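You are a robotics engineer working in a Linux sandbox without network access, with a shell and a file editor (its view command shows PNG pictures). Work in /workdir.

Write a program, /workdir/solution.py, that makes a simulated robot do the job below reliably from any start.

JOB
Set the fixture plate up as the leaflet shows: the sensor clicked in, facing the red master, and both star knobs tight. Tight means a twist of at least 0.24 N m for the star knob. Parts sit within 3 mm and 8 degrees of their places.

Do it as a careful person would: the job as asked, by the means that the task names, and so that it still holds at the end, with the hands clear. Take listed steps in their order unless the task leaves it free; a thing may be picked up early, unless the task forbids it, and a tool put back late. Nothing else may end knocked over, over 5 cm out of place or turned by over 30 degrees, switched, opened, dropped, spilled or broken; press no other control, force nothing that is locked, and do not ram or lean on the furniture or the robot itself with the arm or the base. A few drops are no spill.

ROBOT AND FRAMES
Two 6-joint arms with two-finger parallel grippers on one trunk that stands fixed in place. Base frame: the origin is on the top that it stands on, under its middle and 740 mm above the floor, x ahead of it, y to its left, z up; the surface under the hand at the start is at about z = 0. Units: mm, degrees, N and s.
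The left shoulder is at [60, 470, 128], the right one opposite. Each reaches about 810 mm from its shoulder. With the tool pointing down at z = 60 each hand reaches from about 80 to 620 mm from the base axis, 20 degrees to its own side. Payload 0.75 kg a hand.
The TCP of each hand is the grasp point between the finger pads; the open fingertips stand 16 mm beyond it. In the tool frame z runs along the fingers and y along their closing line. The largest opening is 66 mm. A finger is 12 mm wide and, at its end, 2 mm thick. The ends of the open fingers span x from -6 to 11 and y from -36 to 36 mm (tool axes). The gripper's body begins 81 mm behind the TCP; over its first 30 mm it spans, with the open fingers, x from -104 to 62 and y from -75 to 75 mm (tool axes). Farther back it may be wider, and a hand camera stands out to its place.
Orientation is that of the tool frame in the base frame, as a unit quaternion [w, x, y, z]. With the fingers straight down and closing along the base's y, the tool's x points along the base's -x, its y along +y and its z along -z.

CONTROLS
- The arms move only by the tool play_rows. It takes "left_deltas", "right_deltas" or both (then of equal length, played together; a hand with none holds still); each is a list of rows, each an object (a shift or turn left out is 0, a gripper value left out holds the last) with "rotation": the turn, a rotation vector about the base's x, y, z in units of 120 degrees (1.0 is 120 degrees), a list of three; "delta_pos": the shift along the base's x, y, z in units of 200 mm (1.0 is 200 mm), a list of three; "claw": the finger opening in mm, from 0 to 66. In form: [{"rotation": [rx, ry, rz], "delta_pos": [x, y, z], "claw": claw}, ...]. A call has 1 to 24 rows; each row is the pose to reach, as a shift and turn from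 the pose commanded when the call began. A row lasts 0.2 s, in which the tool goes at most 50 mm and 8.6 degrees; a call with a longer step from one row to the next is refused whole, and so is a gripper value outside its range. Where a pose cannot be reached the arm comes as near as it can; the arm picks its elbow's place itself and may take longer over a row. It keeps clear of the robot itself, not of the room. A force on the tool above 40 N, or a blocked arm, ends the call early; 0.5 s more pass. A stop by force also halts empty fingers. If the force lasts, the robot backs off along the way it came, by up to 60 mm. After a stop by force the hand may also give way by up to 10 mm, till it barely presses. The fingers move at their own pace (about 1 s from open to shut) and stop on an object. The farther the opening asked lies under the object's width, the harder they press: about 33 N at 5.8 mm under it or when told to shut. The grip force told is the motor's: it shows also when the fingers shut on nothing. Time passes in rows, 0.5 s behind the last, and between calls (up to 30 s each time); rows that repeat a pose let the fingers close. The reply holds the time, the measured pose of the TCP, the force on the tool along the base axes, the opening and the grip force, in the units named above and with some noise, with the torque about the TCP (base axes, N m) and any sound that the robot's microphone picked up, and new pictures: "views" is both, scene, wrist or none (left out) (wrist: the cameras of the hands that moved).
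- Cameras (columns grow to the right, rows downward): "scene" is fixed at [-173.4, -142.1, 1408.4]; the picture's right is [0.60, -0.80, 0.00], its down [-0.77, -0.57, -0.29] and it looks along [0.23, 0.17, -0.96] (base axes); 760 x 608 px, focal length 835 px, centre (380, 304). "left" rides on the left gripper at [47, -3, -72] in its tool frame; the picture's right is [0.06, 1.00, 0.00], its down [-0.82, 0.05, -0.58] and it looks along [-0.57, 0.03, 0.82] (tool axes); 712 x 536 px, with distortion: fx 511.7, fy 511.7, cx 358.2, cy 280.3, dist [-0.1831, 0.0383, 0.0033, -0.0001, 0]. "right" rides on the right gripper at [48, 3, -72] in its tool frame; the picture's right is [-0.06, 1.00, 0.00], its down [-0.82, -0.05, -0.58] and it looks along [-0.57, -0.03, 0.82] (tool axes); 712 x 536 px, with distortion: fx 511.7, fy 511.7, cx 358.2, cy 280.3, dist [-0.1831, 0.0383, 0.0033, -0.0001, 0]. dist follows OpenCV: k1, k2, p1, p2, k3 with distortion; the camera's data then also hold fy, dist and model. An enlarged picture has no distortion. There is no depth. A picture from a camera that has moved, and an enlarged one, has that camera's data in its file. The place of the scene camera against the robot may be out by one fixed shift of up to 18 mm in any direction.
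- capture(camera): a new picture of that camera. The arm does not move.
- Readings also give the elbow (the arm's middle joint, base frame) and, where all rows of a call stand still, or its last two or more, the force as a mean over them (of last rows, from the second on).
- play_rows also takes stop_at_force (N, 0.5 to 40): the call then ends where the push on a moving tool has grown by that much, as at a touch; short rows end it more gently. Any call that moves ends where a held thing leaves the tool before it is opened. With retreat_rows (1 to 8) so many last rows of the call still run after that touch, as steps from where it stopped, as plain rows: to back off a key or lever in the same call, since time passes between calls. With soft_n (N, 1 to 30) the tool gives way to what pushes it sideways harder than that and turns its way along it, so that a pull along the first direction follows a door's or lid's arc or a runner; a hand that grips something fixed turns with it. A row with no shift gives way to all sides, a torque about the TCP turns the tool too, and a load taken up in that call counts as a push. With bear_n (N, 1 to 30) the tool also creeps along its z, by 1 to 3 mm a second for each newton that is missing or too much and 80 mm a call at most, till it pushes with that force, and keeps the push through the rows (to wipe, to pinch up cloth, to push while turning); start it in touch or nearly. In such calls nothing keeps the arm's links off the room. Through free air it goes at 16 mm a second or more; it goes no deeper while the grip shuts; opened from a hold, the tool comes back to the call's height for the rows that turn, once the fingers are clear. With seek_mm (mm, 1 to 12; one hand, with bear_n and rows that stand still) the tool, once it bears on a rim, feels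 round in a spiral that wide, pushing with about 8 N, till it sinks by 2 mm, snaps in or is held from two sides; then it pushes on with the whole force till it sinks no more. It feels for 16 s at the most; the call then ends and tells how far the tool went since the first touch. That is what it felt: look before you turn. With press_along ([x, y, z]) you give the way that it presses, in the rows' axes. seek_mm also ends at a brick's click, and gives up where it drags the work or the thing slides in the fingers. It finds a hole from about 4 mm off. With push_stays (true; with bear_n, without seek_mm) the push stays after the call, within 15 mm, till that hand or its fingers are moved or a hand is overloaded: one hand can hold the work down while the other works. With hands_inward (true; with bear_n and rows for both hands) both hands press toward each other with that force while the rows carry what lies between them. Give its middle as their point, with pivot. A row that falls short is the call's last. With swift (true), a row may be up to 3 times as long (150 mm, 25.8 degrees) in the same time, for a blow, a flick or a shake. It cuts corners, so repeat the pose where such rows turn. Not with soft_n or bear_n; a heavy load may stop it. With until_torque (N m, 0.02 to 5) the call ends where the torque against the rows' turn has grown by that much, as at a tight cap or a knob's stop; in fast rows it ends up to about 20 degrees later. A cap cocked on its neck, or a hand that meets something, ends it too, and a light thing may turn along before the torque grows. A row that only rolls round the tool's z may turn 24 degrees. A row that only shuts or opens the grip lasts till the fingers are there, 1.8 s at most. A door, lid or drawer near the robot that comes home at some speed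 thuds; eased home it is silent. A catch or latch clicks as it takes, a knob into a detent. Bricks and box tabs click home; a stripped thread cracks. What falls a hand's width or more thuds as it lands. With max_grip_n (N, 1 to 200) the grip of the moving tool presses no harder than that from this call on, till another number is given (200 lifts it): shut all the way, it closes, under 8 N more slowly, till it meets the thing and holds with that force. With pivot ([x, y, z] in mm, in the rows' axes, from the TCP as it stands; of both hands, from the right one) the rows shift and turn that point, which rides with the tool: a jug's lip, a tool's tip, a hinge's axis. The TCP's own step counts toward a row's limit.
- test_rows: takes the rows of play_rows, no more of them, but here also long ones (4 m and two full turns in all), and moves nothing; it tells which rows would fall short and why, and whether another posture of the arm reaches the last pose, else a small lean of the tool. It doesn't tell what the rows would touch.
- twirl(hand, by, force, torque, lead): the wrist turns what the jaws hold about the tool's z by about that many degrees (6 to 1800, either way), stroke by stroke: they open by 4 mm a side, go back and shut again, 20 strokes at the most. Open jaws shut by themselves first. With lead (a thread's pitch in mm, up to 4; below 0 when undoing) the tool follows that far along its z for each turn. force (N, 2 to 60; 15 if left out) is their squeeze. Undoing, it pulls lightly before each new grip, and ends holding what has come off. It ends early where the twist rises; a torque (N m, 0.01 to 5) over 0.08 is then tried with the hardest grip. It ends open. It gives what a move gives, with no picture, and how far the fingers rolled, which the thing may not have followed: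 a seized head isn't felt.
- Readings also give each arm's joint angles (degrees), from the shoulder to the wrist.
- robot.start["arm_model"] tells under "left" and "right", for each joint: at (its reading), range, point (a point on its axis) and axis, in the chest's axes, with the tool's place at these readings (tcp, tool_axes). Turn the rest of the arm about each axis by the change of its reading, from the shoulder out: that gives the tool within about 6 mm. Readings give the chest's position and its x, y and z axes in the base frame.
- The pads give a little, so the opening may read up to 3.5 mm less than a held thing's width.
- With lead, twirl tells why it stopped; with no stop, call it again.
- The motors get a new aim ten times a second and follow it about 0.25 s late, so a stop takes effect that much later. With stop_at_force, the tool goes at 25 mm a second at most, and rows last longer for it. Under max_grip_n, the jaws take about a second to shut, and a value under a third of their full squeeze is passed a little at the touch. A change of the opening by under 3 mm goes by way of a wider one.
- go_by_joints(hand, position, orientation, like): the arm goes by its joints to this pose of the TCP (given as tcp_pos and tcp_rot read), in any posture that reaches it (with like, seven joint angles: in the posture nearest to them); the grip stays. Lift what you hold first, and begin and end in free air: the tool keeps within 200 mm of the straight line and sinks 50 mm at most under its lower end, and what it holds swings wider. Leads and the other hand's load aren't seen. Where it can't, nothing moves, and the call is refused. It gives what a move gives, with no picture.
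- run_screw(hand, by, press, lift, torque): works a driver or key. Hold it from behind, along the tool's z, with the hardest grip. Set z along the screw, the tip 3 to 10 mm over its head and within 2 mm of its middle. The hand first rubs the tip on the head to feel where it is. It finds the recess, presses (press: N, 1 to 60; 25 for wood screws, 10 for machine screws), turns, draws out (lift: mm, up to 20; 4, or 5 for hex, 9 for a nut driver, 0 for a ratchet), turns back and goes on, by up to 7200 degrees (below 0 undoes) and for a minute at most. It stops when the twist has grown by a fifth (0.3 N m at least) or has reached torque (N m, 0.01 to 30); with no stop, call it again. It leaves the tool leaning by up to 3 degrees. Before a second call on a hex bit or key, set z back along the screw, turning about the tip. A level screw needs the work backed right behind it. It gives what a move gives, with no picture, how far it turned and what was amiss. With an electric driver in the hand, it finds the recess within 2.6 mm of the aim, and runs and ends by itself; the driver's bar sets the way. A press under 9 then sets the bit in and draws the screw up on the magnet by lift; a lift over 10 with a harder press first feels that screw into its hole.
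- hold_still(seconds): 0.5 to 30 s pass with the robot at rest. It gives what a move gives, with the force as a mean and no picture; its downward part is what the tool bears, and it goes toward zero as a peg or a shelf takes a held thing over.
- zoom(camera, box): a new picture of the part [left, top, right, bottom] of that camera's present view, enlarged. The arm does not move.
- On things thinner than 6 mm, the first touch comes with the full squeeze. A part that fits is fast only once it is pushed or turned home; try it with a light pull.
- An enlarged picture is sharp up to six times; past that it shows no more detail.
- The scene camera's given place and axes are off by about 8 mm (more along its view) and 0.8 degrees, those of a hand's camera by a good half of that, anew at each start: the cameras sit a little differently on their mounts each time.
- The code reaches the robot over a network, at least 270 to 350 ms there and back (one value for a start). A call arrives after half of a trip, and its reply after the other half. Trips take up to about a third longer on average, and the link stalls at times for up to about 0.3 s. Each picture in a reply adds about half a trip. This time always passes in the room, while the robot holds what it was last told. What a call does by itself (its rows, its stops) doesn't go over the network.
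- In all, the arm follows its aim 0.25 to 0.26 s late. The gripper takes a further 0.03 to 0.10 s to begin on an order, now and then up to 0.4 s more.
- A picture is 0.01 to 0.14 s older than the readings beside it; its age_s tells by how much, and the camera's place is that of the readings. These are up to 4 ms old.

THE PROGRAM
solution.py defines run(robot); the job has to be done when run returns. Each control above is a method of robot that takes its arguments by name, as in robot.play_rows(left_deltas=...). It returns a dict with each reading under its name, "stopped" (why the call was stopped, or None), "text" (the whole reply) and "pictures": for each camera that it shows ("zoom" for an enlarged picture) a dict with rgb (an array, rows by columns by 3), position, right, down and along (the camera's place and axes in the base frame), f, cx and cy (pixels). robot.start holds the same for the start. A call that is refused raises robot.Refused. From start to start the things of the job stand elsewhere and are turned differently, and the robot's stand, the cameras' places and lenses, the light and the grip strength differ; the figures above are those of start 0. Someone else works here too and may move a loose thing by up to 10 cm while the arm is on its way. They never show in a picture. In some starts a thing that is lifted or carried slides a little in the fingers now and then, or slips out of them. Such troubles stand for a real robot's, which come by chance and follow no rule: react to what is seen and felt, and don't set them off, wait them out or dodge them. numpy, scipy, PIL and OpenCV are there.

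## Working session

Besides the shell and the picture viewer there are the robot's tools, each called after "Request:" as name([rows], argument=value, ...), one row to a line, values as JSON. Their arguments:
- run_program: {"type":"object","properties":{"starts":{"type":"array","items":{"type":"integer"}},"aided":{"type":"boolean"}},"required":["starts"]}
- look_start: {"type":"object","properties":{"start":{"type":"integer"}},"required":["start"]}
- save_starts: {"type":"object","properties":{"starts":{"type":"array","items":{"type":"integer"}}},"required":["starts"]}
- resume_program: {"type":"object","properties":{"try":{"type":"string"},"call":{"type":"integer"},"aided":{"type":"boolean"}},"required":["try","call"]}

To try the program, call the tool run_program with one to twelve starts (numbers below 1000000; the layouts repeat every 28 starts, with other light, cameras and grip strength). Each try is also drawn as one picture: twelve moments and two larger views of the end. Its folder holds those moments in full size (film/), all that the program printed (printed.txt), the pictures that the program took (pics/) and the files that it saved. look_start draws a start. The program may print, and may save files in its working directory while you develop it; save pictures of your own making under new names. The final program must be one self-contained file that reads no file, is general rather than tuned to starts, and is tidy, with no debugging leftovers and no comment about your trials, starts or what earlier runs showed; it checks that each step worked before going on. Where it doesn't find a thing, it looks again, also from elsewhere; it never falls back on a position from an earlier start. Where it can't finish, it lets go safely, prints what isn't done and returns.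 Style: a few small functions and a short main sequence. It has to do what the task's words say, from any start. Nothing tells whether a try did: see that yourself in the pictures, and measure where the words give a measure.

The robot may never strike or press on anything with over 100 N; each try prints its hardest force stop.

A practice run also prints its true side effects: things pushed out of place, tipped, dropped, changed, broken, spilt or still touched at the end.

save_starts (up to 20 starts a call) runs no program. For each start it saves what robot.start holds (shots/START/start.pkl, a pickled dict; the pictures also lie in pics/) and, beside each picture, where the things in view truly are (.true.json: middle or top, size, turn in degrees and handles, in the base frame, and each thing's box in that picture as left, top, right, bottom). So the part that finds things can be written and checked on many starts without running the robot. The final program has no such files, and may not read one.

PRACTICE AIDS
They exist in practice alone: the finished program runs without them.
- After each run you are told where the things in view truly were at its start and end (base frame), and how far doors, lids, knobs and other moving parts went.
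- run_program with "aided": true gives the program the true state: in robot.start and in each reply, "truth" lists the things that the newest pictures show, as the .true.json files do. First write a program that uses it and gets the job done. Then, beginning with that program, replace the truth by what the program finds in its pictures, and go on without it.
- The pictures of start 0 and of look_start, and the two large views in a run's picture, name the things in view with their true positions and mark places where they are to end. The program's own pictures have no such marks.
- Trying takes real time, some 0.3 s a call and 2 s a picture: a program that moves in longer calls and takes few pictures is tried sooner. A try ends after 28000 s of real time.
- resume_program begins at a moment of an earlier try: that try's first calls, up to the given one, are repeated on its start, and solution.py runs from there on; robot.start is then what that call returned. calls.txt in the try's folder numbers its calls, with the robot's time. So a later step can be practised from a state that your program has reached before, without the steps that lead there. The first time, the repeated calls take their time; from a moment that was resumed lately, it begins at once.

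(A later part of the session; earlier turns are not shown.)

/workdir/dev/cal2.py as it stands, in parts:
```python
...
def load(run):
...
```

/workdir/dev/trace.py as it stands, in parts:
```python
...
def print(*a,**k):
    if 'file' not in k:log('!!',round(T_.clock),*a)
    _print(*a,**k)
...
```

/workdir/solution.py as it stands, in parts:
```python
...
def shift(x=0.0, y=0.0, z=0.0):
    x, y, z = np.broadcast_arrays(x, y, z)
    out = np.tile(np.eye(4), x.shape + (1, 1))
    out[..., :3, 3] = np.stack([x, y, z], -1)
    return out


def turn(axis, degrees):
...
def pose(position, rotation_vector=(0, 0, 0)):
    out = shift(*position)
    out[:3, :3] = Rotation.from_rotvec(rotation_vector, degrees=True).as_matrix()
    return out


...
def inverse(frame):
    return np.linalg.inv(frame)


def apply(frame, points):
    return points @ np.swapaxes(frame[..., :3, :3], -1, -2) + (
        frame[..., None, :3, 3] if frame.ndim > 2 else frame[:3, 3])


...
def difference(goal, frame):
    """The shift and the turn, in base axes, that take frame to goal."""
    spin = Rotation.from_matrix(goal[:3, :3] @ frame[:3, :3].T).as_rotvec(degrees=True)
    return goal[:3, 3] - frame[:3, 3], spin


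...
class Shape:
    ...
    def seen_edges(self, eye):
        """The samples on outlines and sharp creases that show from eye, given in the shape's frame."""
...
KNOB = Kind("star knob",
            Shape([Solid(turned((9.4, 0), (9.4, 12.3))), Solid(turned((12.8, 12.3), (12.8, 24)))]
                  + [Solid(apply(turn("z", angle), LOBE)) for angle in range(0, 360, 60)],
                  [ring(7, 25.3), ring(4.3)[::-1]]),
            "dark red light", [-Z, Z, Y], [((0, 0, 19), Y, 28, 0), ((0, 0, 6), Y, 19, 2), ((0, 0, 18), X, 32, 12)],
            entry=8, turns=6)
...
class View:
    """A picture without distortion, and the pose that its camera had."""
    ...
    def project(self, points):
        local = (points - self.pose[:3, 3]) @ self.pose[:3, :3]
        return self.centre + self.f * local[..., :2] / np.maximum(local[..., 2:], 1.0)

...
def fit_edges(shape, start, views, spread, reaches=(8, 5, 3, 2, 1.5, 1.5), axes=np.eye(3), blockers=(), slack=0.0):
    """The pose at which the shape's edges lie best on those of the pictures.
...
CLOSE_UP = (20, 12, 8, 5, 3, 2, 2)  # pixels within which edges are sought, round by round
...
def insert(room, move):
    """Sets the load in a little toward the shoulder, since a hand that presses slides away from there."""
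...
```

Request:
run_program(starts=[228,233,238,243,20,21,22,23,24,25,26,27])

```text
start 228: the program ran to its end; ended at 1723 s after 929 calls; force stops 1, the hardest at 40 N; side effects: none; picture: runs/032_start228/film.png
truly, at the start (base frame, mm): rest pin middle [267.0, 114.0, 12.0], turned 128.0 degrees; rest pin middle [76.0, -30.0, 12.0], turned 32.0 degrees; rest pin middle [166.0, -63.0, 12.0], turned 66.0 degrees; heel post middle [45.0, 251.0, 27.0], turned 55.0 degrees; heel post middle [29.0, 116.0, 27.0], turned -128.0 degrees; orange corner locator middle [140.0, 87.0, 12.0], turned -129.0 degrees; blue corner locator middle [254.0, 255.0, 12.0], turned 117.0 degrees; blue corner locator middle [345.0, 345.0, 12.0], turned -9.0 degrees; blue corner locator middle [250.0, 188.0, 12.0], turned -174.0 degrees; sensor holder middle [385.0, 196.0, 14.0], turned 97.0 degrees; setting master middle [367.0, -376.0, 26.0], turned -61.0 degrees; clamp strap middle [103.0, -160.0, 6.0], turned -105.0 degrees; clamp strap middle [377.0, -193.0, 6.0], turned -115.0 degrees; part sensor middle [469.0, 292.0, 21.0], turned 115.0 degrees; star knob middle [-5.0, -186.0, 13.0], turned 156.0 degrees; star knob middle [218.0, -407.0, 13.0], turned 150.0 degrees
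truly, at the end (base frame, mm): rest pin middle [274.0, -8.0, 32.0], turned 71.0 degrees; heel post middle [250.0, 52.0, 48.0], turned 121.0 degrees; heel post middle [250.0, -152.0, 48.0], turned -24.0 degrees; orange corner locator middle [214.0, 2.0, 44.0], turned -89.0 degrees; blue corner locator middle [287.0, -102.0, 44.0], turned 90.0 degrees; blue corner locator middle [214.0, -102.0, 44.0], turned 0.0 degrees; blue corner locator middle [287.0, 2.0, 44.0], turned -180.0 degrees; sensor holder middle [312.0, -50.0, 46.0], turned -90.0 degrees; setting master middle [251.0, -49.0, 70.0], turned -90.0 degrees; clamp strap middle [250.0, 25.0, 70.0], turned -89.0 degrees; clamp strap middle [250.0, -123.0, 70.0], turned 90.0 degrees; part sensor middle [312.0, -50.0, 59.0], turned -90.0 degrees; star knob middle [250.0, -122.0, 88.0], turned -17.0 degrees; star knob middle [250.0, 22.0, 88.0], turned -23.0 degrees; pin rack middle [180.0, 240.0, 9.0], turned -90.0 degrees
Step 1: the rest pin is not seen where it was.
Step 5: the heel post does not sit in the fingers as it was taken.
Step 8: the right arm was stopped: stopped in row 1 (right hand): the force on the tool passed its limit at 40 N (the readings are from after the stop); the commanded pose is now the measured one.
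Step 8: the star knob has left the right hand.
The fixture is set up.

start 233: the program ran to its end; ended at 1638 s after 879 calls; force stops 0; side effects: none; picture: runs/032_start233/film.png
truly, at the start (base frame, mm): rest pin middle [82.0, 338.0, 12.0], turned 99.0 degrees; rest pin middle [376.0, 234.0, 12.0], turned 93.0 degrees; rest pin middle [118.0, 310.0, 12.0], turned 6.0 degrees; heel post middle [417.0, 326.0, 27.0], turned -80.0 degrees; heel post middle [218.0, 57.0, 27.0], turned 45.0 degrees; orange corner locator middle [55.0, 220.0, 12.0], turned -142.0 degrees; blue corner locator middle [330.0, 215.0, 12.0], turned 179.0 degrees; blue corner locator middle [418.0, 168.0, 12.0], turned -152.0 degrees; blue corner locator middle [300.0, 336.0, 12.0], turned 60.0 degrees; sensor holder middle [438.0, -52.0, 14.0], turned -16.0 degrees; setting master middle [215.0, -379.0, 26.0], turned -130.0 degrees; clamp strap middle [129.0, 18.0, 6.0], turned -129.0 degrees; clamp strap middle [404.0, -249.0, 6.0], turned 58.0 degrees; part sensor middle [124.0, 142.0, 21.0], turned 102.0 degrees; star knob middle [455.0, -110.0, 13.0], turned 59.0 degrees; star knob middle [260.0, -219.0, 13.0], turned 89.0 degrees
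truly, at the end (base frame, mm): heel post middle [300.0, 102.0, 48.0], turned 12.0 degrees; heel post middle [300.0, -102.0, 48.0], turned 135.0 degrees; orange corner locator middle [263.0, 51.0, 44.0], turned -91.0 degrees; blue corner locator middle [337.0, 52.0, 44.0], turned 180.0 degrees; blue corner locator middle [337.0, -52.0, 44.0], turned 90.0 degrees; blue corner locator middle [263.0, -52.0, 44.0], turned 0.0 degrees; sensor holder middle [362.0, 0.0, 46.0], turned -90.0 degrees; setting master middle [299.0, -1.0, 70.0], turned -90.0 degrees; clamp strap middle [300.0, -73.0, 70.0], turned 90.0 degrees; clamp strap middle [300.0, 74.0, 70.0], turned -91.0 degrees; part sensor middle [362.0, 0.0, 59.0], turned -90.0 degrees; star knob middle [300.0, -72.0, 88.0], turned -127.0 degrees; star knob middle [300.0, 72.0, 88.0], turned 163.0 degrees; pin rack middle [230.0, 290.0, 9.0], turned -90.0 degrees
Step 1: the fingers shut to 0.0 mm on the rest pin.
The fixture is set up.

start 238: the program ran to its end; ended at 1522 s after 891 calls; force stops 0; side effects: none; picture: runs/032_start238/film.png
truly, at the start (base frame, mm): rest pin middle [428.0, 11.0, 12.0], turned 153.0 degrees; rest pin middle [392.0, 299.0, 12.0], turned -129.0 degrees; rest pin middle [287.0, 165.0, 12.0], turned 94.0 degrees; heel post middle [118.0, 175.0, 27.0], turned -84.0 degrees; heel post middle [185.0, 39.0, 27.0], turned 132.0 degrees; orange corner locator middle [419.0, 127.0, 12.0], turned 89.0 degrees; blue corner locator middle [419.0, 338.0, 12.0], turned 93.0 degrees; blue corner locator middle [249.0, 490.0, 12.0], turned 81.0 degrees; blue corner locator middle [463.0, 225.0, 12.0], turned -56.0 degrees; sensor holder middle [346.0,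 492.0, 14.0], turned 162.0 degrees; setting master middle [428.0, -367.0, 26.0], turned 48.0 degrees; clamp strap middle [267.0, -177.0, 6.0], turned 147.0 degrees; clamp strap middle [274.0, -279.0, 6.0], turned 45.0 degrees; part sensor middle [463.0, 54.0, 21.0], turned -93.0 degrees; star knob middle [150.0, -15.0, 13.0], turned 134.0 degrees; leaflet middle [611.0, -70.0, 133.0], turned -89.0 degrees
truly, at the end (base frame, mm): heel post middle [300.0, -102.0, 48.0], turned 11.0 degrees; heel post middle [300.0, 102.0, 48.0], turned -135.0 degrees; orange corner locator middle [263.0, 52.0, 44.0], turned -90.0 degrees; blue corner locator middle [337.0, -52.0, 44.0], turned 90.0 degrees; blue corner locator middle [337.0, 52.0, 44.0], turned 180.0 degrees; blue corner locator middle [263.0, -52.0, 44.0], turned 0.0 degrees; sensor holder middle [362.0, 0.0, 46.0], turned -90.0 degrees; setting master middle [300.0, 1.0, 70.0], turned -90.0 degrees; clamp strap middle [301.0, -73.0, 70.0], turned 90.0 degrees; clamp strap middle [300.0, 74.0, 70.0], turned -90.0 degrees; part sensor middle [362.0, 0.0, 59.0], turned -90.0 degrees; star knob middle [300.0, 72.0, 88.0], turned -127.0 degrees; star knob middle [300.0, -72.0, 88.0], turned 106.0 degrees; pin rack middle [320.0, 309.0, 9.0], turned -112.0 degrees
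Step 2: the blue corner locator is not seen where it was.
The fixture is set up.

start 243: the program ran to its end; ended at 1842 s after 1093 calls; force stops 0; side effects: none; picture: runs/032_start243/film.png
truly, at the start (base frame, mm): rest pin middle [93.0, -15.0, 12.0], turned -112.0 degrees; rest pin middle [392.0, 236.0, 12.0], turned -62.0 degrees; rest pin middle [88.0, 40.0, 12.0], turned 64.0 degrees; heel post middle [265.0, 27.0, 27.0], turned -162.0 degrees; heel post middle [316.0, 156.0, 27.0], turned -74.0 degrees; orange corner locator middle [62.0, 184.0, 12.0], turned -110.0 degrees; blue corner locator middle [351.0, 300.0, 12.0], turned -103.0 degrees; blue corner locator middle [412.0, 89.0, 12.0], turned 119.0 degrees; blue corner locator middle [387.0, -108.0, 12.0], turned -11.0 degrees; sensor holder middle [231.0, 314.0, 14.0], turned -80.0 degrees; setting master middle [129.0, -330.0, 26.0], turned -50.0 degrees; clamp strap middle [139.0, -134.0, 6.0], turned 37.0 degrees; clamp strap middle [316.0, -496.0, 6.0], turned -154.0 degrees; part sensor middle [349.0, 111.0, 21.0], turned -139.0 degrees; star knob middle [213.0, -512.0, 13.0], turned -63.0 degrees; star knob middle [12.0, -110.0, 13.0], turned 25.0 degrees
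truly, at the end (base frame, mm): heel post middle [250.0, -48.0, 48.0], turned -77.0 degrees; heel post middle [250.0, -252.0, 48.0], turned -71.0 degrees; orange corner locator middle [213.0, -98.0, 44.0], turned -89.0 degrees; blue corner locator middle [287.0, -202.0, 44.0], turned 90.0 degrees; blue corner locator middle [287.0, -98.0, 44.0], turned 180.0 degrees; blue corner locator middle [213.0, -202.0, 44.0], turned 0.0 degrees; sensor holder middle [312.0, -150.0, 46.0], turned -90.0 degrees; setting master middle [250.0, -149.0, 70.0], turned -90.0 degrees; clamp strap middle [250.0, -75.0, 70.0], turned -90.0 degrees; clamp strap middle [250.0, -224.0, 70.0], turned 89.0 degrees; part sensor middle [312.0, -150.0, 59.0], turned -90.0 degrees; star knob middle [250.0, -78.0, 88.0], turned 172.0 degrees; star knob middle [250.0, -222.0, 88.0], turned -57.0 degrees
Step 1: the rest pin has slid too far in the fingers.
Step 2: the left arm finds no way to [196. -98.  89.].
Step 2: the orange corner locator lies otherwise than it seemed.
Step 2: the orange corner locator lies otherwise than it seemed.
Step 6: the master does not sit in the fingers as it was taken.
Step 7: the clamp strap has left the right hand.
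The fixture is set up.

start 20: the program ran to its end; ended at 1544 s after 872 calls; force stops 0; side effects: none; picture: runs/032_start20/film.png
truly, at the start (base frame, mm): rest pin middle [376.0, 227.0, 12.0], turned 64.0 degrees; rest pin middle [393.0, 52.0, 12.0], turned 18.0 degrees; rest pin middle [97.0, -23.0, 12.0], turned 127.0 degrees; heel post middle [288.0, 283.0, 27.0], turned -54.0 degrees; heel post middle [513.0, 286.0, 27.0], turned -151.0 degrees; orange corner locator middle [244.0, 447.0, 12.0], turned -97.0 degrees; blue corner locator middle [187.0, 88.0, 12.0], turned 90.0 degrees; blue corner locator middle [473.0, 444.0, 12.0], turned 62.0 degrees; blue corner locator middle [465.0, 288.0, 12.0], turned 105.0 degrees; sensor holder middle [384.0, 336.0, 14.0], turned 100.0 degrees; setting master middle [417.0, -195.0, 26.0], turned -167.0 degrees; clamp strap middle [444.0, 43.0, 6.0], turned -97.0 degrees; clamp strap middle [228.0, -224.0, 6.0], turned 86.0 degrees; part sensor middle [439.0, 174.0, 21.0], turned -99.0 degrees; star knob middle [329.0, -412.0, 13.0], turned -124.0 degrees; star knob middle [372.0, -317.0, 13.0], turned -150.0 degrees
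truly, at the end (base frame, mm): heel post middle [300.0, -102.0, 48.0], turned 36.0 degrees; heel post middle [300.0, 102.0, 48.0], turned -58.0 degrees; orange corner locator middle [263.0, 52.0, 44.0], turned -90.0 degrees; blue corner locator middle [337.0, 52.0, 44.0], turned -180.0 degrees; blue corner locator middle [264.0, -51.0, 44.0], turned 0.0 degrees; blue corner locator middle [337.0, -51.0, 44.0], turned 90.0 degrees; sensor holder middle [362.0, 1.0, 46.0], turned -90.0 degrees; setting master middle [300.0, 1.0, 70.0], turned -90.0 degrees; clamp strap middle [301.0, 73.0, 70.0], turned -90.0 degrees; clamp strap middle [301.0, -73.0, 70.0], turned 91.0 degrees; part sensor middle [362.0, 1.0, 59.0], turned -90.0 degrees; star knob middle [300.0, 72.0, 88.0], turned -15.0 degrees; star knob middle [300.0, -72.0, 88.0], turned 48.0 degrees; pin rack middle [230.0, 290.0, 9.0], turned -90.0 degrees
Step 6: the master is not seen where it was.
The fixture is set up.

start 21: the program ran to its end; ended at 1790 s after 988 calls; force stops 0; side effects: none; picture: runs/032_start21/film.png
truly, at the start (base frame, mm): rest pin middle [319.0, 345.0, 12.0], turned -62.0 degrees; rest pin middle [110.0, 246.0, 12.0], turned -19.0 degrees; rest pin middle [400.0, 395.0, 12.0], turned 163.0 degrees; heel post middle [314.0, 435.0, 27.0], turned -37.0 degrees; heel post middle [437.0, 144.0, 27.0], turned 67.0 degrees; orange corner locator middle [154.0, 112.0, 12.0], turned 148.0 degrees; blue corner locator middle [477.0, 22.0, 12.0], turned 101.0 degrees; blue corner locator middle [193.0, 219.0, 12.0], turned 68.0 degrees; blue corner locator middle [438.0, 443.0, 12.0], turned -68.0 degrees; sensor holder middle [408.0, 274.0, 14.0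], turned 68.0 degrees; setting master middle [26.0, -151.0, 26.0], turned -73.0 degrees; clamp strap middle [122.0, -329.0, 6.0], turned 52.0 degrees; clamp strap middle [109.0, -15.0, 6.0], turned 98.0 degrees; part sensor middle [332.0, 256.0, 21.0], turned 126.0 degrees; star knob middle [268.0, -168.0, 13.0], turned 120.0 degrees; star knob middle [405.0, 21.0, 13.0], turned 167.0 degrees
truly, at the end (base frame, mm): heel post middle [300.0, 202.0, 48.0], turned 56.0 degrees; heel post middle [300.0, -2.0, 48.0], turned 164.0 degrees; orange corner locator middle [264.0, 151.0, 44.0], turned -90.0 degrees; blue corner locator middle [264.0, 48.0, 44.0], turned 0.0 degrees; blue corner locator middle [337.0, 48.0, 44.0], turned 90.0 degrees; blue corner locator middle [337.0, 151.0, 44.0], turned 180.0 degrees; sensor holder middle [362.0, 100.0, 46.0], turned -90.0 degrees; setting master middle [301.0, 99.0, 70.0], turned -90.0 degrees; clamp strap middle [300.0, 26.0, 70.0], turned 89.0 degrees; clamp strap middle [301.0, 173.0, 70.0], turned -90.0 degrees; part sensor middle [362.0, 100.0, 59.0], turned -90.0 degrees; star knob middle [300.0, 28.0, 88.0], turned -137.0 degrees; star knob middle [300.0, 172.0, 88.0], turned 113.0 degrees; pin rack middle [230.0, 390.0, 9.0], turned -90.0 degrees
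Step 2: the blue corner locator has left the left hand.
Step 6: the right arm finds no way to [301. 101. 123.].
The fixture is set up.

start 22: the program ran to its end; ended at 1854 s after 969 calls; force stops 0; side effects: none; picture: runs/032_start22/film.png
truly, at the start (base frame, mm): rest pin middle [172.0, 135.0, 12.0], turned -117.0 degrees; rest pin middle [178.0, -144.0, 12.0], turned 29.0 degrees; rest pin middle [84.0, 176.0, 12.0], turned -48.0 degrees; heel post middle [509.0, 166.0, 27.0], turned 41.0 degrees; heel post middle [319.0, 243.0, 27.0], turned -102.0 degrees; orange corner locator middle [171.0, 17.0, 12.0], turned -51.0 degrees; blue corner locator middle [162.0, 264.0, 12.0], turned -154.0 degrees; blue corner locator middle [371.0, 356.0, 12.0], turned 14.0 degrees; blue corner locator middle [307.0, 90.0, 12.0], turned -115.0 degrees; sensor holder middle [413.0, -89.0, 14.0], turned 177.0 degrees; setting master middle [387.0, -398.0, 26.0], turned 48.0 degrees; clamp strap middle [96.0, -99.0, 6.0], turned -169.0 degrees; clamp strap middle [86.0, -198.0, 6.0], turned 139.0 degrees; part sensor middle [122.0, 162.0, 21.0], turned -114.0 degrees; star knob middle [437.0, -224.0, 13.0], turned 135.0 degrees; star knob middle [161.0, -319.0, 13.0], turned 124.0 degrees
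truly, at the end (base frame, mm): heel post middle [300.0, -202.0, 48.0], turned 44.0 degrees; heel post middle [300.0, 2.0, 48.0], turned -14.0 degrees; orange corner locator middle [264.0, -48.0, 44.0], turned -89.0 degrees; blue corner locator middle [337.0, -48.0, 44.0], turned 180.0 degrees; blue corner locator middle [337.0, -151.0, 44.0], turned 90.0 degrees; blue corner locator middle [264.0, -151.0, 44.0], turned 0.0 degrees; sensor holder middle [362.0, -100.0, 46.0], turned -90.0 degrees; setting master middle [301.0, -99.0, 70.0], turned -90.0 degrees; clamp strap middle [301.0, -26.0, 70.0], turned -90.0 degrees; clamp strap middle [300.0, -173.0, 70.0], turned 91.0 degrees; part sensor middle [362.0, -100.0, 59.0], turned -90.0 degrees; star knob middle [300.0, -28.0, 88.0], turned -71.0 degrees; star knob middle [300.0, -172.0, 88.0], turned -24.0 degrees; pin rack middle [230.0, 190.0, 9.0], turned -90.0 degrees
Step 2: the orange corner locator is not seen where it was.
The fixture is set up.

start 23: the program ran to its end; ended at 1537 s after 832 calls; force stops 0; side effects: none; picture: runs/032_start23/film.png
truly, at the start (base frame, mm): rest pin middle [162.0, 156.0, 12.0], turned -114.0 degrees; rest pin middle [499.0, 300.0, 12.0], turned -99.0 degrees; rest pin middle [222.0, -70.0, 12.0], turned 81.0 degrees; heel post middle [281.0, 77.0, 27.0], turned 42.0 degrees; heel post middle [121.0, 166.0, 27.0], turned -29.0 degrees; orange corner locator middle [506.0, 155.0, 12.0], turned -51.0 degrees; blue corner locator middle [171.0, -52.0, 12.0], turned -102.0 degrees; blue corner locator middle [399.0, 50.0, 12.0], turned 166.0 degrees; blue corner locator middle [281.0, 339.0, 12.0], turned -63.0 degrees; sensor holder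 middle [415.0, 355.0, 14.0], turned 52.0 degrees; setting master middle [338.0, -428.0, 26.0], turned 14.0 degrees; clamp strap middle [422.0, -176.0, 6.0], turned 70.0 degrees; clamp strap middle [118.0, -138.0, 6.0], turned -85.0 degrees; part sensor middle [422.0, -19.0, 21.0], turned -11.0 degrees; star knob middle [244.0, -291.0, 13.0], turned 38.0 degrees; star knob middle [219.0, -124.0, 13.0], turned 120.0 degrees
truly, at the end (base frame, mm): heel post middle [300.0, 2.0, 48.0], turned 134.0 degrees; heel post middle [300.0, -202.0, 48.0], turned 137.0 degrees; orange corner locator middle [263.0, -48.0, 44.0], turned -88.0 degrees; blue corner locator middle [263.0, -152.0, 44.0], turned 0.0 degrees; blue corner locator middle [337.0, -152.0, 44.0], turned 90.0 degrees; blue corner locator middle [337.0, -48.0, 44.0], turned -180.0 degrees; sensor holder middle [362.0, -100.0, 46.0], turned -90.0 degrees; setting master middle [301.0, -99.0, 70.0], turned -90.0 degrees; clamp strap middle [300.0, -174.0, 70.0], turned 90.0 degrees; clamp strap middle [300.0, -25.0, 70.0], turned -90.0 degrees; part sensor middle [362.0, -100.0, 59.0], turned -90.0 degrees; star knob middle [300.0, -28.0, 88.0], turned -129.0 degrees; star knob middle [300.0, -172.0, 88.0], turned -26.0 degrees; pin rack middle [230.0, 190.0, 9.0], turned -90.0 degrees
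Step 7: the clamp strap is not seen where it was.
The fixture is set up.

start 24: the program ran to its end; ended at 1521 s after 802 calls; force stops 0; side effects: none; picture: runs/032_start24/film.png
truly, at the start (base frame, mm): rest pin middle [294.0, 253.0, 12.0], turned 145.0 degrees; rest pin middle [8.0, 204.0, 12.0], turned 48.0 degrees; rest pin middle [241.0, 231.0, 12.0], turned -22.0 degrees; heel post middle [30.0, 243.0, 27.0], turned -26.0 degrees; heel post middle [339.0, 321.0, 27.0], turned -46.0 degrees; orange corner locator middle [329.0, 477.0, 12.0], turned -45.0 degrees; blue corner locator middle [393.0, 290.0, 12.0], turned 139.0 degrees; blue corner locator middle [354.0, 148.0, 12.0], turned 136.0 degrees; blue corner locator middle [152.0, 92.0, 12.0], turned -136.0 degrees; sensor holder middle [265.0, 368.0, 14.0], turned -16.0 degrees; setting master middle [282.0, -325.0, 26.0], turned 99.0 degrees; clamp strap middle [184.0, -233.0, 6.0], turned -111.0 degrees; clamp strap middle [9.0, -114.0, 6.0], turned 57.0 degrees; part sensor middle [265.0, 185.0, 21.0], turned -109.0 degrees; star knob middle [20.0, -244.0, 13.0], turned 11.0 degrees; star knob middle [116.0, -32.0, 13.0], turned -174.0 degrees
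truly, at the end (base frame, mm): heel post middle [250.0, -102.0, 48.0], turned -118.0 degrees; heel post middle [250.0, 102.0, 48.0], turned -136.0 degrees; orange corner locator middle [214.0, 51.0, 44.0], turned -90.0 degrees; blue corner locator middle [213.0, -52.0, 44.0], turned 0.0 degrees; blue corner locator middle [287.0, 52.0, 44.0], turned 180.0 degrees; blue corner locator middle [287.0, -52.0, 44.0], turned 90.0 degrees; sensor holder middle [312.0, 0.0, 46.0], turned -90.0 degrees; setting master middle [250.0, -1.0, 70.0], turned -90.0 degrees; clamp strap middle [251.0, 75.0, 70.0], turned -89.0 degrees; clamp strap middle [250.0, -74.0, 70.0], turned 90.0 degrees; part sensor middle [312.0, 0.0, 59.0], turned -91.0 degrees; star knob middle [250.0, -72.0, 88.0], turned -126.0 degrees; star knob middle [250.0, 72.0, 88.0], turned -76.0 degrees; pin rack middle [180.0, 290.0, 9.0], turned -90.0 degrees
The fixture is set up.

start 25: the program ran to its end; ended at 1432 s after 807 calls; force stops 0; side effects: none; picture: runs/032_start25/film.png
truly, at the start (base frame, mm): rest pin middle [453.0, 526.0, 12.0], turned 122.0 degrees; rest pin middle [192.0, 259.0, 12.0], turned 153.0 degrees; rest pin middle [226.0, 123.0, 12.0], turned 66.0 degrees; heel post middle [55.0, 99.0, 27.0], turned -60.0 degrees; heel post middle [332.0, 453.0, 27.0], turned -60.0 degrees; orange corner locator middle [555.0, 360.0, 12.0], turned -5.0 degrees; blue corner locator middle [29.0, 323.0, 12.0], turned 142.0 degrees; blue corner locator middle [381.0, 457.0, 12.0], turned -168.0 degrees; blue corner locator middle [24.0, 245.0, 12.0], turned -118.0 degrees; sensor holder middle [317.0, 324.0, 14.0], turned 115.0 degrees; setting master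 middle [345.0, -167.0, 26.0], turned 105.0 degrees; clamp strap middle [416.0, 119.0, 6.0], turned 61.0 degrees; clamp strap middle [341.0, -332.0, 6.0], turned 10.0 degrees; part sensor middle [181.0, 186.0, 21.0], turned -22.0 degrees; star knob middle [155.0, 40.0, 13.0], turned -36.0 degrees; star knob middle [72.0, -189.0, 13.0], turned -139.0 degrees
truly, at the end (base frame, mm): heel post middle [300.0, -2.0, 48.0], turned 14.0 degrees; heel post middle [300.0, 202.0, 48.0], turned 29.0 degrees; orange corner locator middle [263.0, 152.0, 44.0], turned -88.0 degrees; blue corner locator middle [337.0, 152.0, 44.0], turned 180.0 degrees; blue corner locator middle [264.0, 48.0, 44.0], turned 0.0 degrees; blue corner locator middle [337.0, 48.0, 44.0], turned 90.0 degrees; sensor holder middle [362.0, 100.0, 46.0], turned -90.0 degrees; setting master middle [301.0, 101.0, 70.0], turned -90.0 degrees; clamp strap middle [300.0, 174.0, 70.0], turned -90.0 degrees; clamp strap middle [300.0, 27.0, 70.0], turned 91.0 degrees; part sensor middle [362.0, 100.0, 59.0], turned -91.0 degrees; star knob middle [300.0, 172.0, 88.0], turned 61.0 degrees; star knob middle [300.0, 28.0, 88.0], turned 50.0 degrees; pin rack middle [230.0, 390.0, 9.0], turned -90.0 degrees
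Step 2: the fingers shut to 20.8 mm on the blue corner locator.
The fixture is set up.

start 26: the program ran to its end; ended at 1563 s after 952 calls; force stops 0; side effects: none; picture: runs/032_start26/film.png
truly, at the start (base frame, mm): rest pin middle [465.0, 298.0, 12.0], turned 17.0 degrees; rest pin middle [194.0, -31.0, 12.0], turned -109.0 degrees; rest pin middle [520.0, 309.0, 12.0], turned -143.0 degrees; heel post middle [9.0, 181.0, 27.0], turned -7.0 degrees; heel post middle [448.0, 67.0, 27.0], turned 110.0 degrees; orange corner locator middle [217.0, 433.0, 12.0], turned -159.0 degrees; blue corner locator middle [389.0, 178.0, 12.0], turned 114.0 degrees; blue corner locator middle [159.0, 376.0, 12.0], turned -79.0 degrees; blue corner locator middle [117.0, 123.0, 12.0], turned 84.0 degrees; sensor holder middle [302.0, 296.0, 14.0], turned -6.0 degrees; setting master middle [436.0, -317.0, 26.0], turned 167.0 degrees; clamp strap middle [61.0, -136.0, 6.0], turned 50.0 degrees; clamp strap middle [244.0, -337.0, 6.0], turned 149.0 degrees; part sensor middle [215.0, 30.0, 21.0], turned 46.0 degrees; star knob middle [181.0, -249.0, 13.0], turned 129.0 degrees; star knob middle [167.0, -142.0, 13.0], turned -64.0 degrees
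truly, at the end (base frame, mm): heel post middle [300.0, 102.0, 48.0], turned 80.0 degrees; heel post middle [300.0, -102.0, 48.0], turned 90.0 degrees; orange corner locator middle [264.0, 52.0, 44.0], turned -90.0 degrees; blue corner locator middle [264.0, -52.0, 44.0], turned 0.0 degrees; blue corner locator middle [337.0, -52.0, 44.0], turned 90.0 degrees; blue corner locator middle [337.0, 52.0, 44.0], turned 180.0 degrees; sensor holder middle [362.0, 0.0, 46.0], turned -90.0 degrees; setting master middle [301.0, 1.0, 70.0], turned -90.0 degrees; clamp strap middle [300.0, 73.0, 70.0], turned -89.0 degrees; clamp strap middle [300.0, -73.0, 70.0], turned 90.0 degrees; part sensor middle [362.0, 0.0, 59.0], turned -90.0 degrees; star knob middle [300.0, -72.0, 88.0], turned -104.0 degrees; star knob middle [300.0, 72.0, 88.0], turned 51.0 degrees; pin rack middle [230.0, 290.0, 9.0], turned -90.0 degrees
Step 7: no arm could bring a clamp strap to its seat from where it was.
The fixture is set up.

start 27: the program ran to its end; ended at 1609 s after 858 calls; force stops 0; side effects: none; picture: runs/032_start27/film.png
truly, at the start (base frame, mm): rest pin middle [553.0, 249.0, 12.0], turned 133.0 degrees; rest pin middle [167.0, 42.0, 12.0], turned -142.0 degrees; rest pin middle [275.0, 158.0, 12.0], turned 95.0 degrees; heel post middle [61.0, 253.0, 27.0], turned -144.0 degrees; heel post middle [440.0, 116.0, 27.0], turned -107.0 degrees; orange corner locator middle [155.0, 184.0, 12.0], turned 70.0 degrees; blue corner locator middle [449.0, 50.0, 12.0], turned 59.0 degrees; blue corner locator middle [317.0, 437.0, 12.0], turned -168.0 degrees; blue corner locator middle [380.0, 427.0, 12.0], turned -66.0 degrees; sensor holder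 middle [331.0, 320.0, 14.0], turned 152.0 degrees; setting master middle [377.0, -358.0, 26.0], turned 5.0 degrees; clamp strap middle [404.0, -85.0, 6.0], turned 81.0 degrees; clamp strap middle [154.0, -224.0, 6.0], turned 75.0 degrees; part sensor middle [41.0, 198.0, 21.0], turned 38.0 degrees; star knob middle [322.0, -225.0, 13.0], turned 129.0 degrees; leaflet middle [595.0, -3.0, 133.0], turned -91.0 degrees
truly, at the end (base frame, mm): heel post middle [300.0, -101.0, 48.0], turned -45.0 degrees; heel post middle [300.0, 102.0, 48.0], turned -15.0 degrees; orange corner locator middle [264.0, 52.0, 44.0], turned -89.0 degrees; blue corner locator middle [336.0, -52.0, 44.0], turned 90.0 degrees; blue corner locator middle [263.0, -51.0, 44.0], turned 0.0 degrees; blue corner locator middle [337.0, 52.0, 44.0], turned -180.0 degrees; sensor holder middle [362.0, 0.0, 46.0], turned -90.0 degrees; setting master middle [300.0, 1.0, 70.0], turned -91.0 degrees; clamp strap middle [300.0, 75.0, 70.0], turned -91.0 degrees; clamp strap middle [300.0, -73.0, 70.0], turned 90.0 degrees; part sensor middle [362.0, 0.0, 59.0], turned -90.0 degrees; star knob middle [300.0, -72.0, 88.0], turned -11.0 degrees; star knob middle [300.0, 72.0, 88.0], turned 168.0 degrees; pin rack middle [230.0, 290.0, 9.0], turned -90.0 degrees
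Step 7: no arm could bring a clamp strap to its seat from where it was.
The fixture is set up.
```

```bash
cd /workdir; cp solution.py tmp/solution_final_032.py; ls runs/032_start228 | head -20; echo; grep -n -i -E "stopp|thud|crack|snap|click" runs/032_start228/calls.txt | cut -c1-220 | tail -30; echo; tail -5 runs/032_start228/calls.txt | cut -c1-300
```

```text
calls.txt
film
film.png
pics
printed.txt
solution.py


925 1713.6 s play_rows
926 1716.1 s play_rows
927 1717.2 s play_rows
928 1721.9 s play_rows
929 1723.0 s play_rows
```

View /workdir/runs/032_start228/film.png

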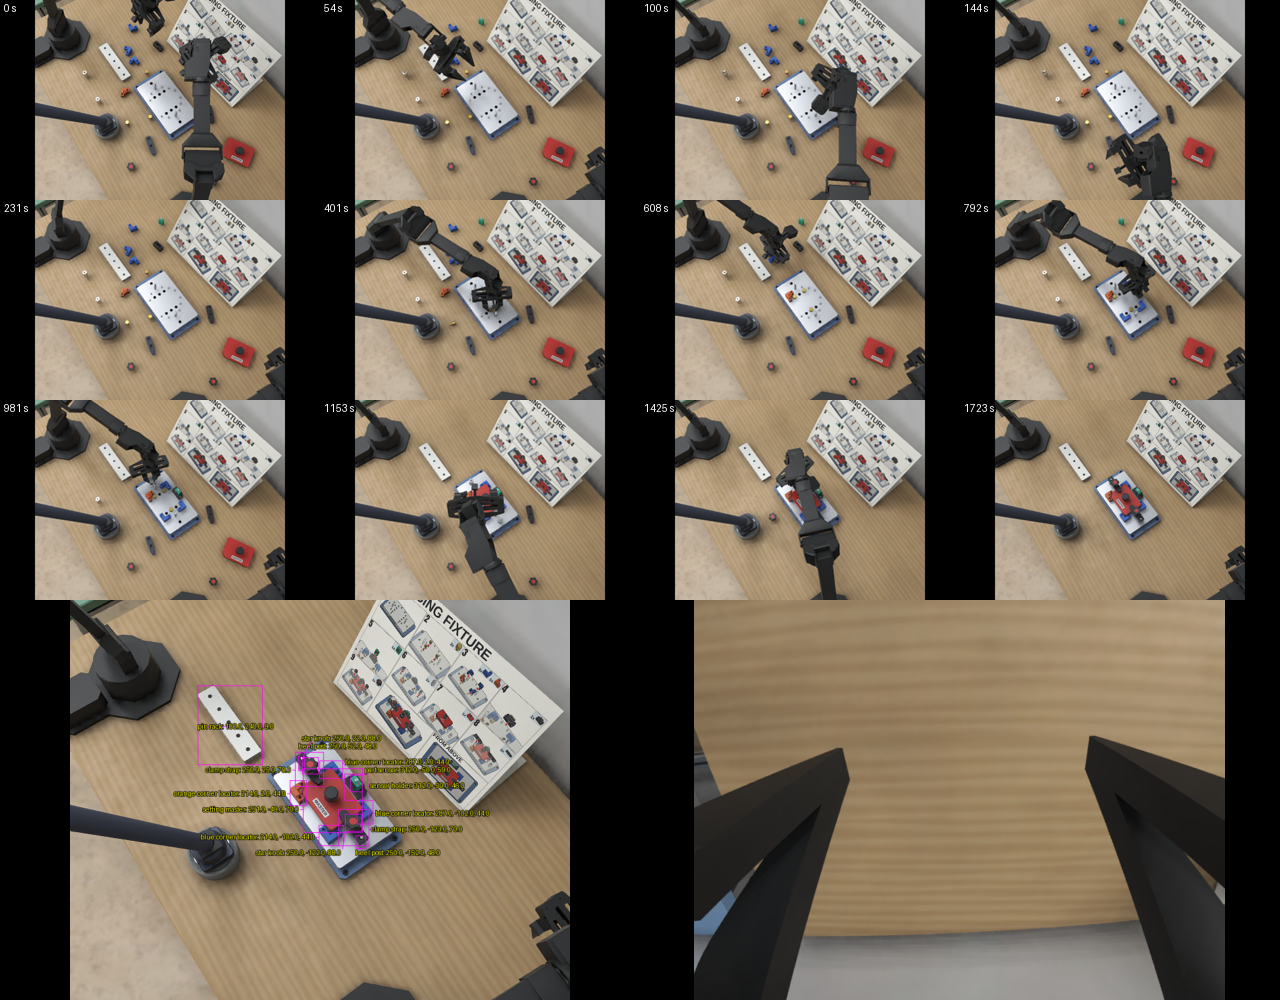

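```bash
cd /workdir && ls runs/032_start228/film; ls runs/032_start228/pics | tail -60 | tr '\n' ' '; echo; cat runs/032_start228/printed.txt | cut -c1-200; sed -n 700,830p runs/032_start228/calls.txt | awk '{printf "%s:%s ", $1,$2}'
```

```text
00_0s.png
01_54s.png
02_100s.png
03_144s.png
04_231s.png
05_401s.png
06_608s.png
07_792s.png
08_981s.png
09_1153s.png
10_1425s.png
11_1723s.png
663_right.json 663_right.png 682_right.json 682_right.png 699_right.json 699_right.png 702_right.json 702_right.png 705_right.json 705_right.png 710_right.json 710_right.png 712_right.json 712_right.png 727_right.json 727_right.png 744_right.json 744_right.png 746_right.json 746_right.png 749_right.json 749_right.png 768_right.json 768_right.png 785_right.json 785_right.png 787_right.json 787_right.png 789_right.json 789_right.png 794_right.json 794_right.png 796_right.json 796_right.png 813_right.json 813_right.png 826_right.json 826_right.png 831_right.json 831_right.png 835_right.json 835_right.png 837_right.json 837_right.png 855_right.json 855_right.png 911_right.json 911_right.png 915_right.json 915_right.png 917_right.json 917_right.png 933_right.json 933_right.png 987_right.json 987_right.png 990_right.json 990_right.png 992_right.json 992_right.png 
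Step 1: the rest pin is not seen where it was.
Step 5: the heel post does not sit in the fingers as it was taken.
Step 8: the right arm was stopped: stopped in row 1 (right hand): the force on the tool passed its limit at 40 N (the readings are from after the stop); the commanded pose is now the measured one.
Step 8: the star knob has left the right hand.
The fixture is set up.
700:1229.6 701:1230.7 702:1231.8 703:1232.9 704:1233.9 705:1235.0 706:1236.1 707:1241.6 708:1242.7 709:1243.8 710:1245.4 711:1246.5 712:1247.6 713:1248.7 714:1249.8 715:1250.9 716:1252.0 717:1254.6 718:1257.3 719:1260.5 720:1261.5 721:1262.6 722:1263.7 723:1264.8 724:1265.9 725:1267.3 726:1268.4 727:1271.3 728:1272.4 729:1274.1 730:1275.3 731:1276.5 732:1282.3 733:1285.6 734:1286.7 735:1288.0 736:1289.1 737:1290.6 738:1291.7 739:1292.8 740:1293.9 741:1295.0 742:1297.7 743:1298.8 744:1299.8 745:1300.9 746:1302.0 747:1303.2 748:1304.3 749:1310.4 750:1316.1 751:1321.6 752:1322.8 753:1323.9 754:1326.1 755:1327.2 756:1328.2 757:1329.4 758:1330.6 759:1331.0 760:1337.2 761:1342.8 762:1344.2 763:1345.5 764:1350.3 765:1351.4 766:1357.3 767:1363.0 768:1368.7 769:1370.8 770:1371.9 771:1373.6 772:1379.3 773:1383.0 774:1384.1 775:1385.4 776:1386.5 777:1388.0 778:1389.1 779:1390.2 780:1391.2 781:1392.3 782:1393.4 783:1394.5 784:1395.7 785:1398.2 786:1399.3 787:1400.4 788:1401.4 789:1402.5 790:1403.7 791:1404.8 792:1410.7 793:1411.8 794:1412.8 795:1415.3 796:1416.4 797:1417.4 798:1418.5 799:1420.6 800:1424.8 801:1428.1 802:1429.8 803:1433.9 804:1436.4 805:1440.3 806:1441.8 807:1445.9 808:1448.7 809:1453.0 810:1454.7 811:1458.8 812:1461.2 813:1465.1 814:1467.2 815:1471.5 816:1474.0 817:1478.1 818:1479.8 819:1483.9 820:1486.3 821:1490.2 822:1492.3 823:1496.4 824:1498.9 825:1502.8 826:1504.5 827:1508.6 828:1511.3 829:1513.0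 830:1514.3 
```

```bash
cd /workdir && cat > tmp/m228.py <<'E'
import cv2, json, numpy as np
ids=[744,746,749,768,785,787,789,794,796,813,826,831,835,837,855,911]
ims=[]
for i in ids:
    im=cv2.imread(f'runs/032_start228/pics/{i}_right.png'); j=json.load(open(f'runs/032_start228/pics/{i}_right.json'))
    print(i,np.round(j['position']),np.round(j['along'],2))
    im=cv2.resize(im,(400,301)); cv2.putText(im,str(i),(5,20),0,0.7,(0,255,255),2); ims.append(im)
cv2.imwrite('tmp/m228.png',np.vstack([np.hstack(ims[k:k+4]) for k in range(0,16,4)]))
E
python3 tmp/m228.py
```

```text
744 [252. -23. 211.] [-0.01  0.56 -0.83]
746 [ 353. -233.  158.] [ 0.26  0.51 -0.82]
749 [ 357. -234.  129.] [ 0.28  0.53 -0.8 ]
768 [255. -88. 187.] [-0.07 -0.58 -0.81]
785 [254. -87. 209.] [-0.06 -0.56 -0.83]
787 [226. -88. 364.] [ 0.02 -0.01 -1.  ]
789 [336. -47. 380.] [-0.27  0.03 -0.96]
794 [ -40. -218.  149.] [ 0.46  0.29 -0.84]
796 [ -42. -214.  128.] [ 0.47  0.28 -0.84]
813 [294.  43. 181.] [-0.52 -0.33 -0.79]
826 [214. -75. 386.] [-0.24  0.08 -0.97]
831 [ 162. -118.  393.] [-0.21  0.09 -0.97]
835 [ 175. -431.  152.] [ 0.49  0.27 -0.83]
837 [ 175. -432.  128.] [ 0.49  0.26 -0.83]
855 [296.  45. 175.] [-0.52 -0.33 -0.79]
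911 [292.  44. 231.] [-0.5  -0.32 -0.8 ]
```

View /workdir/tmp/m228.png

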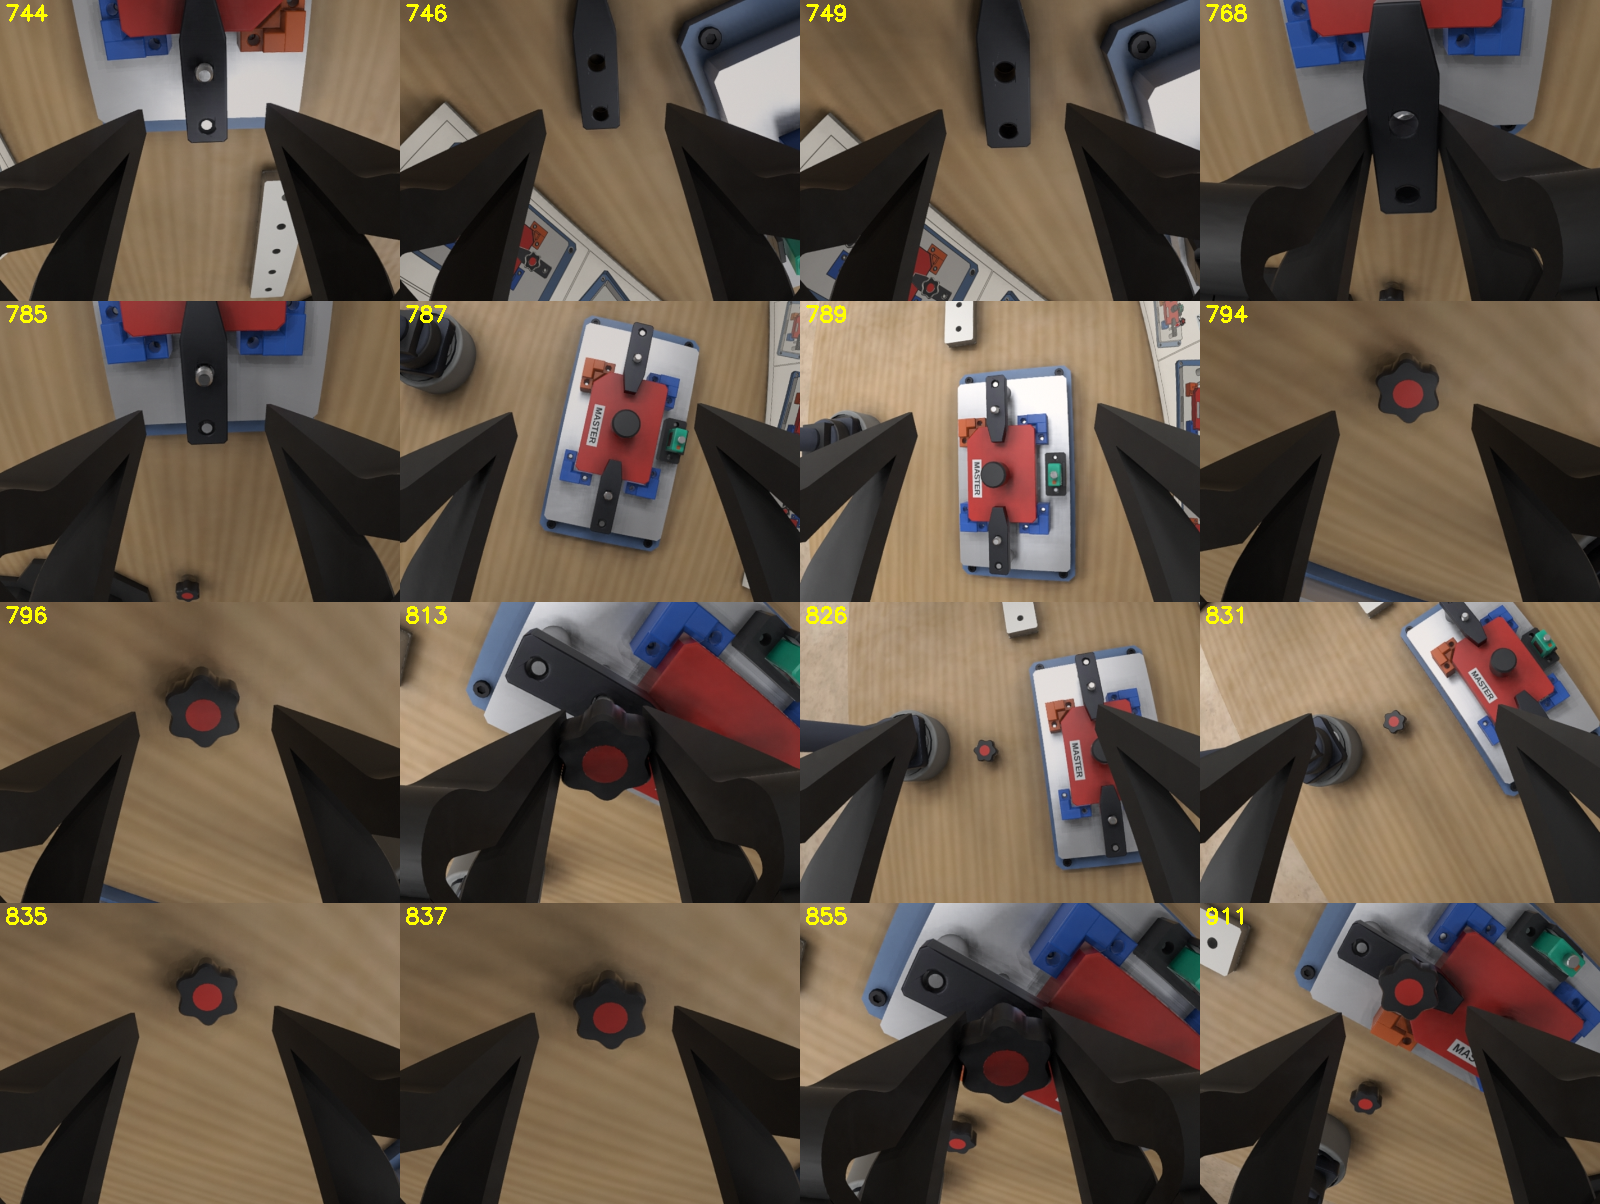

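```bash
cd /workdir && export OMP_NUM_THREADS=1 OPENBLAS_NUM_THREADS=1; sed -n 748,768p runs/032_start228/calls.txt | tr '\n' ';'; echo; cat > tmp/k228.py <<'E'
import sys; sys.path.insert(0,'/workdir')
from solution import *
import json
def load(i):
    j=json.load(open(f'runs/032_start228/pics/{i}_right.json'))
    j['rgb']=cv2.imread(f'runs/032_start228/pics/{i}_right.png')[...,::-1]
    return j
mount=np.eye(4); mount[:3,3]=[48,3,-72]
R=np.array([[-0.06,1,0],[-0.82,-0.05,-0.58],[-0.57,-0.03,0.82]]).T
mount[:3,:3]=Rotation.from_matrix(R).as_matrix()
out=[]
for i in (813,855,933):
    v=View(load(i),mount)
    best=[]
    for z in (0,4,8,12):
      for x in (-4,0,4):
        for sw in (-20,-10,0,10,20):
            s=shift(x,0,z)@turn('y',sw)@shift(z=24)@turn('y',180)
            f=fit_edges(KNOB.shape,s,[v],[3,1,3,1,5,1],CLOSE_UP)
            best.append(f)
    best.sort(key=lambda f:-f.score)
    for f in best[:4]:
        print(i,round(f.score,2),f.pose[:3,3].round(1),difference(f.pose,turn('y',180))[1].round(1))
    f=best[0]
    im=cv2.resize(v.rgb[...,::-1],None,fx=3,fy=3,interpolation=cv2.INTER_CUBIC)
    s=KNOB.shape.seen_edges(apply(inverse(f.pose),v.pose[:3,3]))
    for p in v.project(apply(f.pose,s[:,:3])): cv2.circle(im,tuple(((p+0.5)*3).round().astype(int)),1,(0,255,0),-1)
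    im=cv2.convertScaleAbs(im,alpha=1.7)
    out.append(im[520:1300,900:1560])
cv2.imwrite('tmp/k228.png',np.hstack(out))
E
python3 tmp/k228.py
```

```text
748 1304.3 s play_rows;749 1310.4 s play_rows;750 1316.1 s play_rows;751 1321.6 s play_rows;752 1322.8 s play_rows;753 1323.9 s play_rows;754 1326.1 s play_rows;755 1327.2 s play_rows;756 1328.2 s play_rows;757 1329.4 s play_rows;758 1330.6 s play_rows;759 1331.0 s test_rows;760 1337.2 s play_rows;761 1342.8 s play_rows;762 1344.2 s play_rows;763 1345.5 s play_rows;764 1350.3 s play_rows;765 1351.4 s play_rows;766 1357.3 s play_rows;767 1363.0 s play_rows;768 1368.7 s play_rows;
813 0.53 [-3.2  1.5 23.3] [-0.6 -0.2 -0.2]
813 0.53 [-3.2  1.5 23.4] [-0.6 -0.1 -0.3]
813 0.53 [-3.1  1.5 23.2] [-0.5 -0.2  0. ]
813 0.47 [-3.6  1.3 23.6] [-0.  -0.9 -0.5]
855 0.53 [-3.6  1.4 23.2] [0.2 1.3 0.1]
855 0.53 [-3.6  1.4 23.2] [0.2 1.2 0.1]
855 0.53 [-3.7  1.4 23.3] [0.2 1.2 0.1]
855 0.37 [-4.7  1.4 23.2] [ 0.2 -2.4  0.1]
933 0.49 [-2.4  1.4 22.8] [-0.3 -0.1 -0. ]
933 0.34 [-6.9  1.4 26.3] [ 0.1 -4.3  0.1]
933 0.33 [-3.6  1.1 24.9] [-0.3  2.2  0.1]
933 0.31 [-5.5  1.2 25. ] [-0.1 -3.8  0.4]
```

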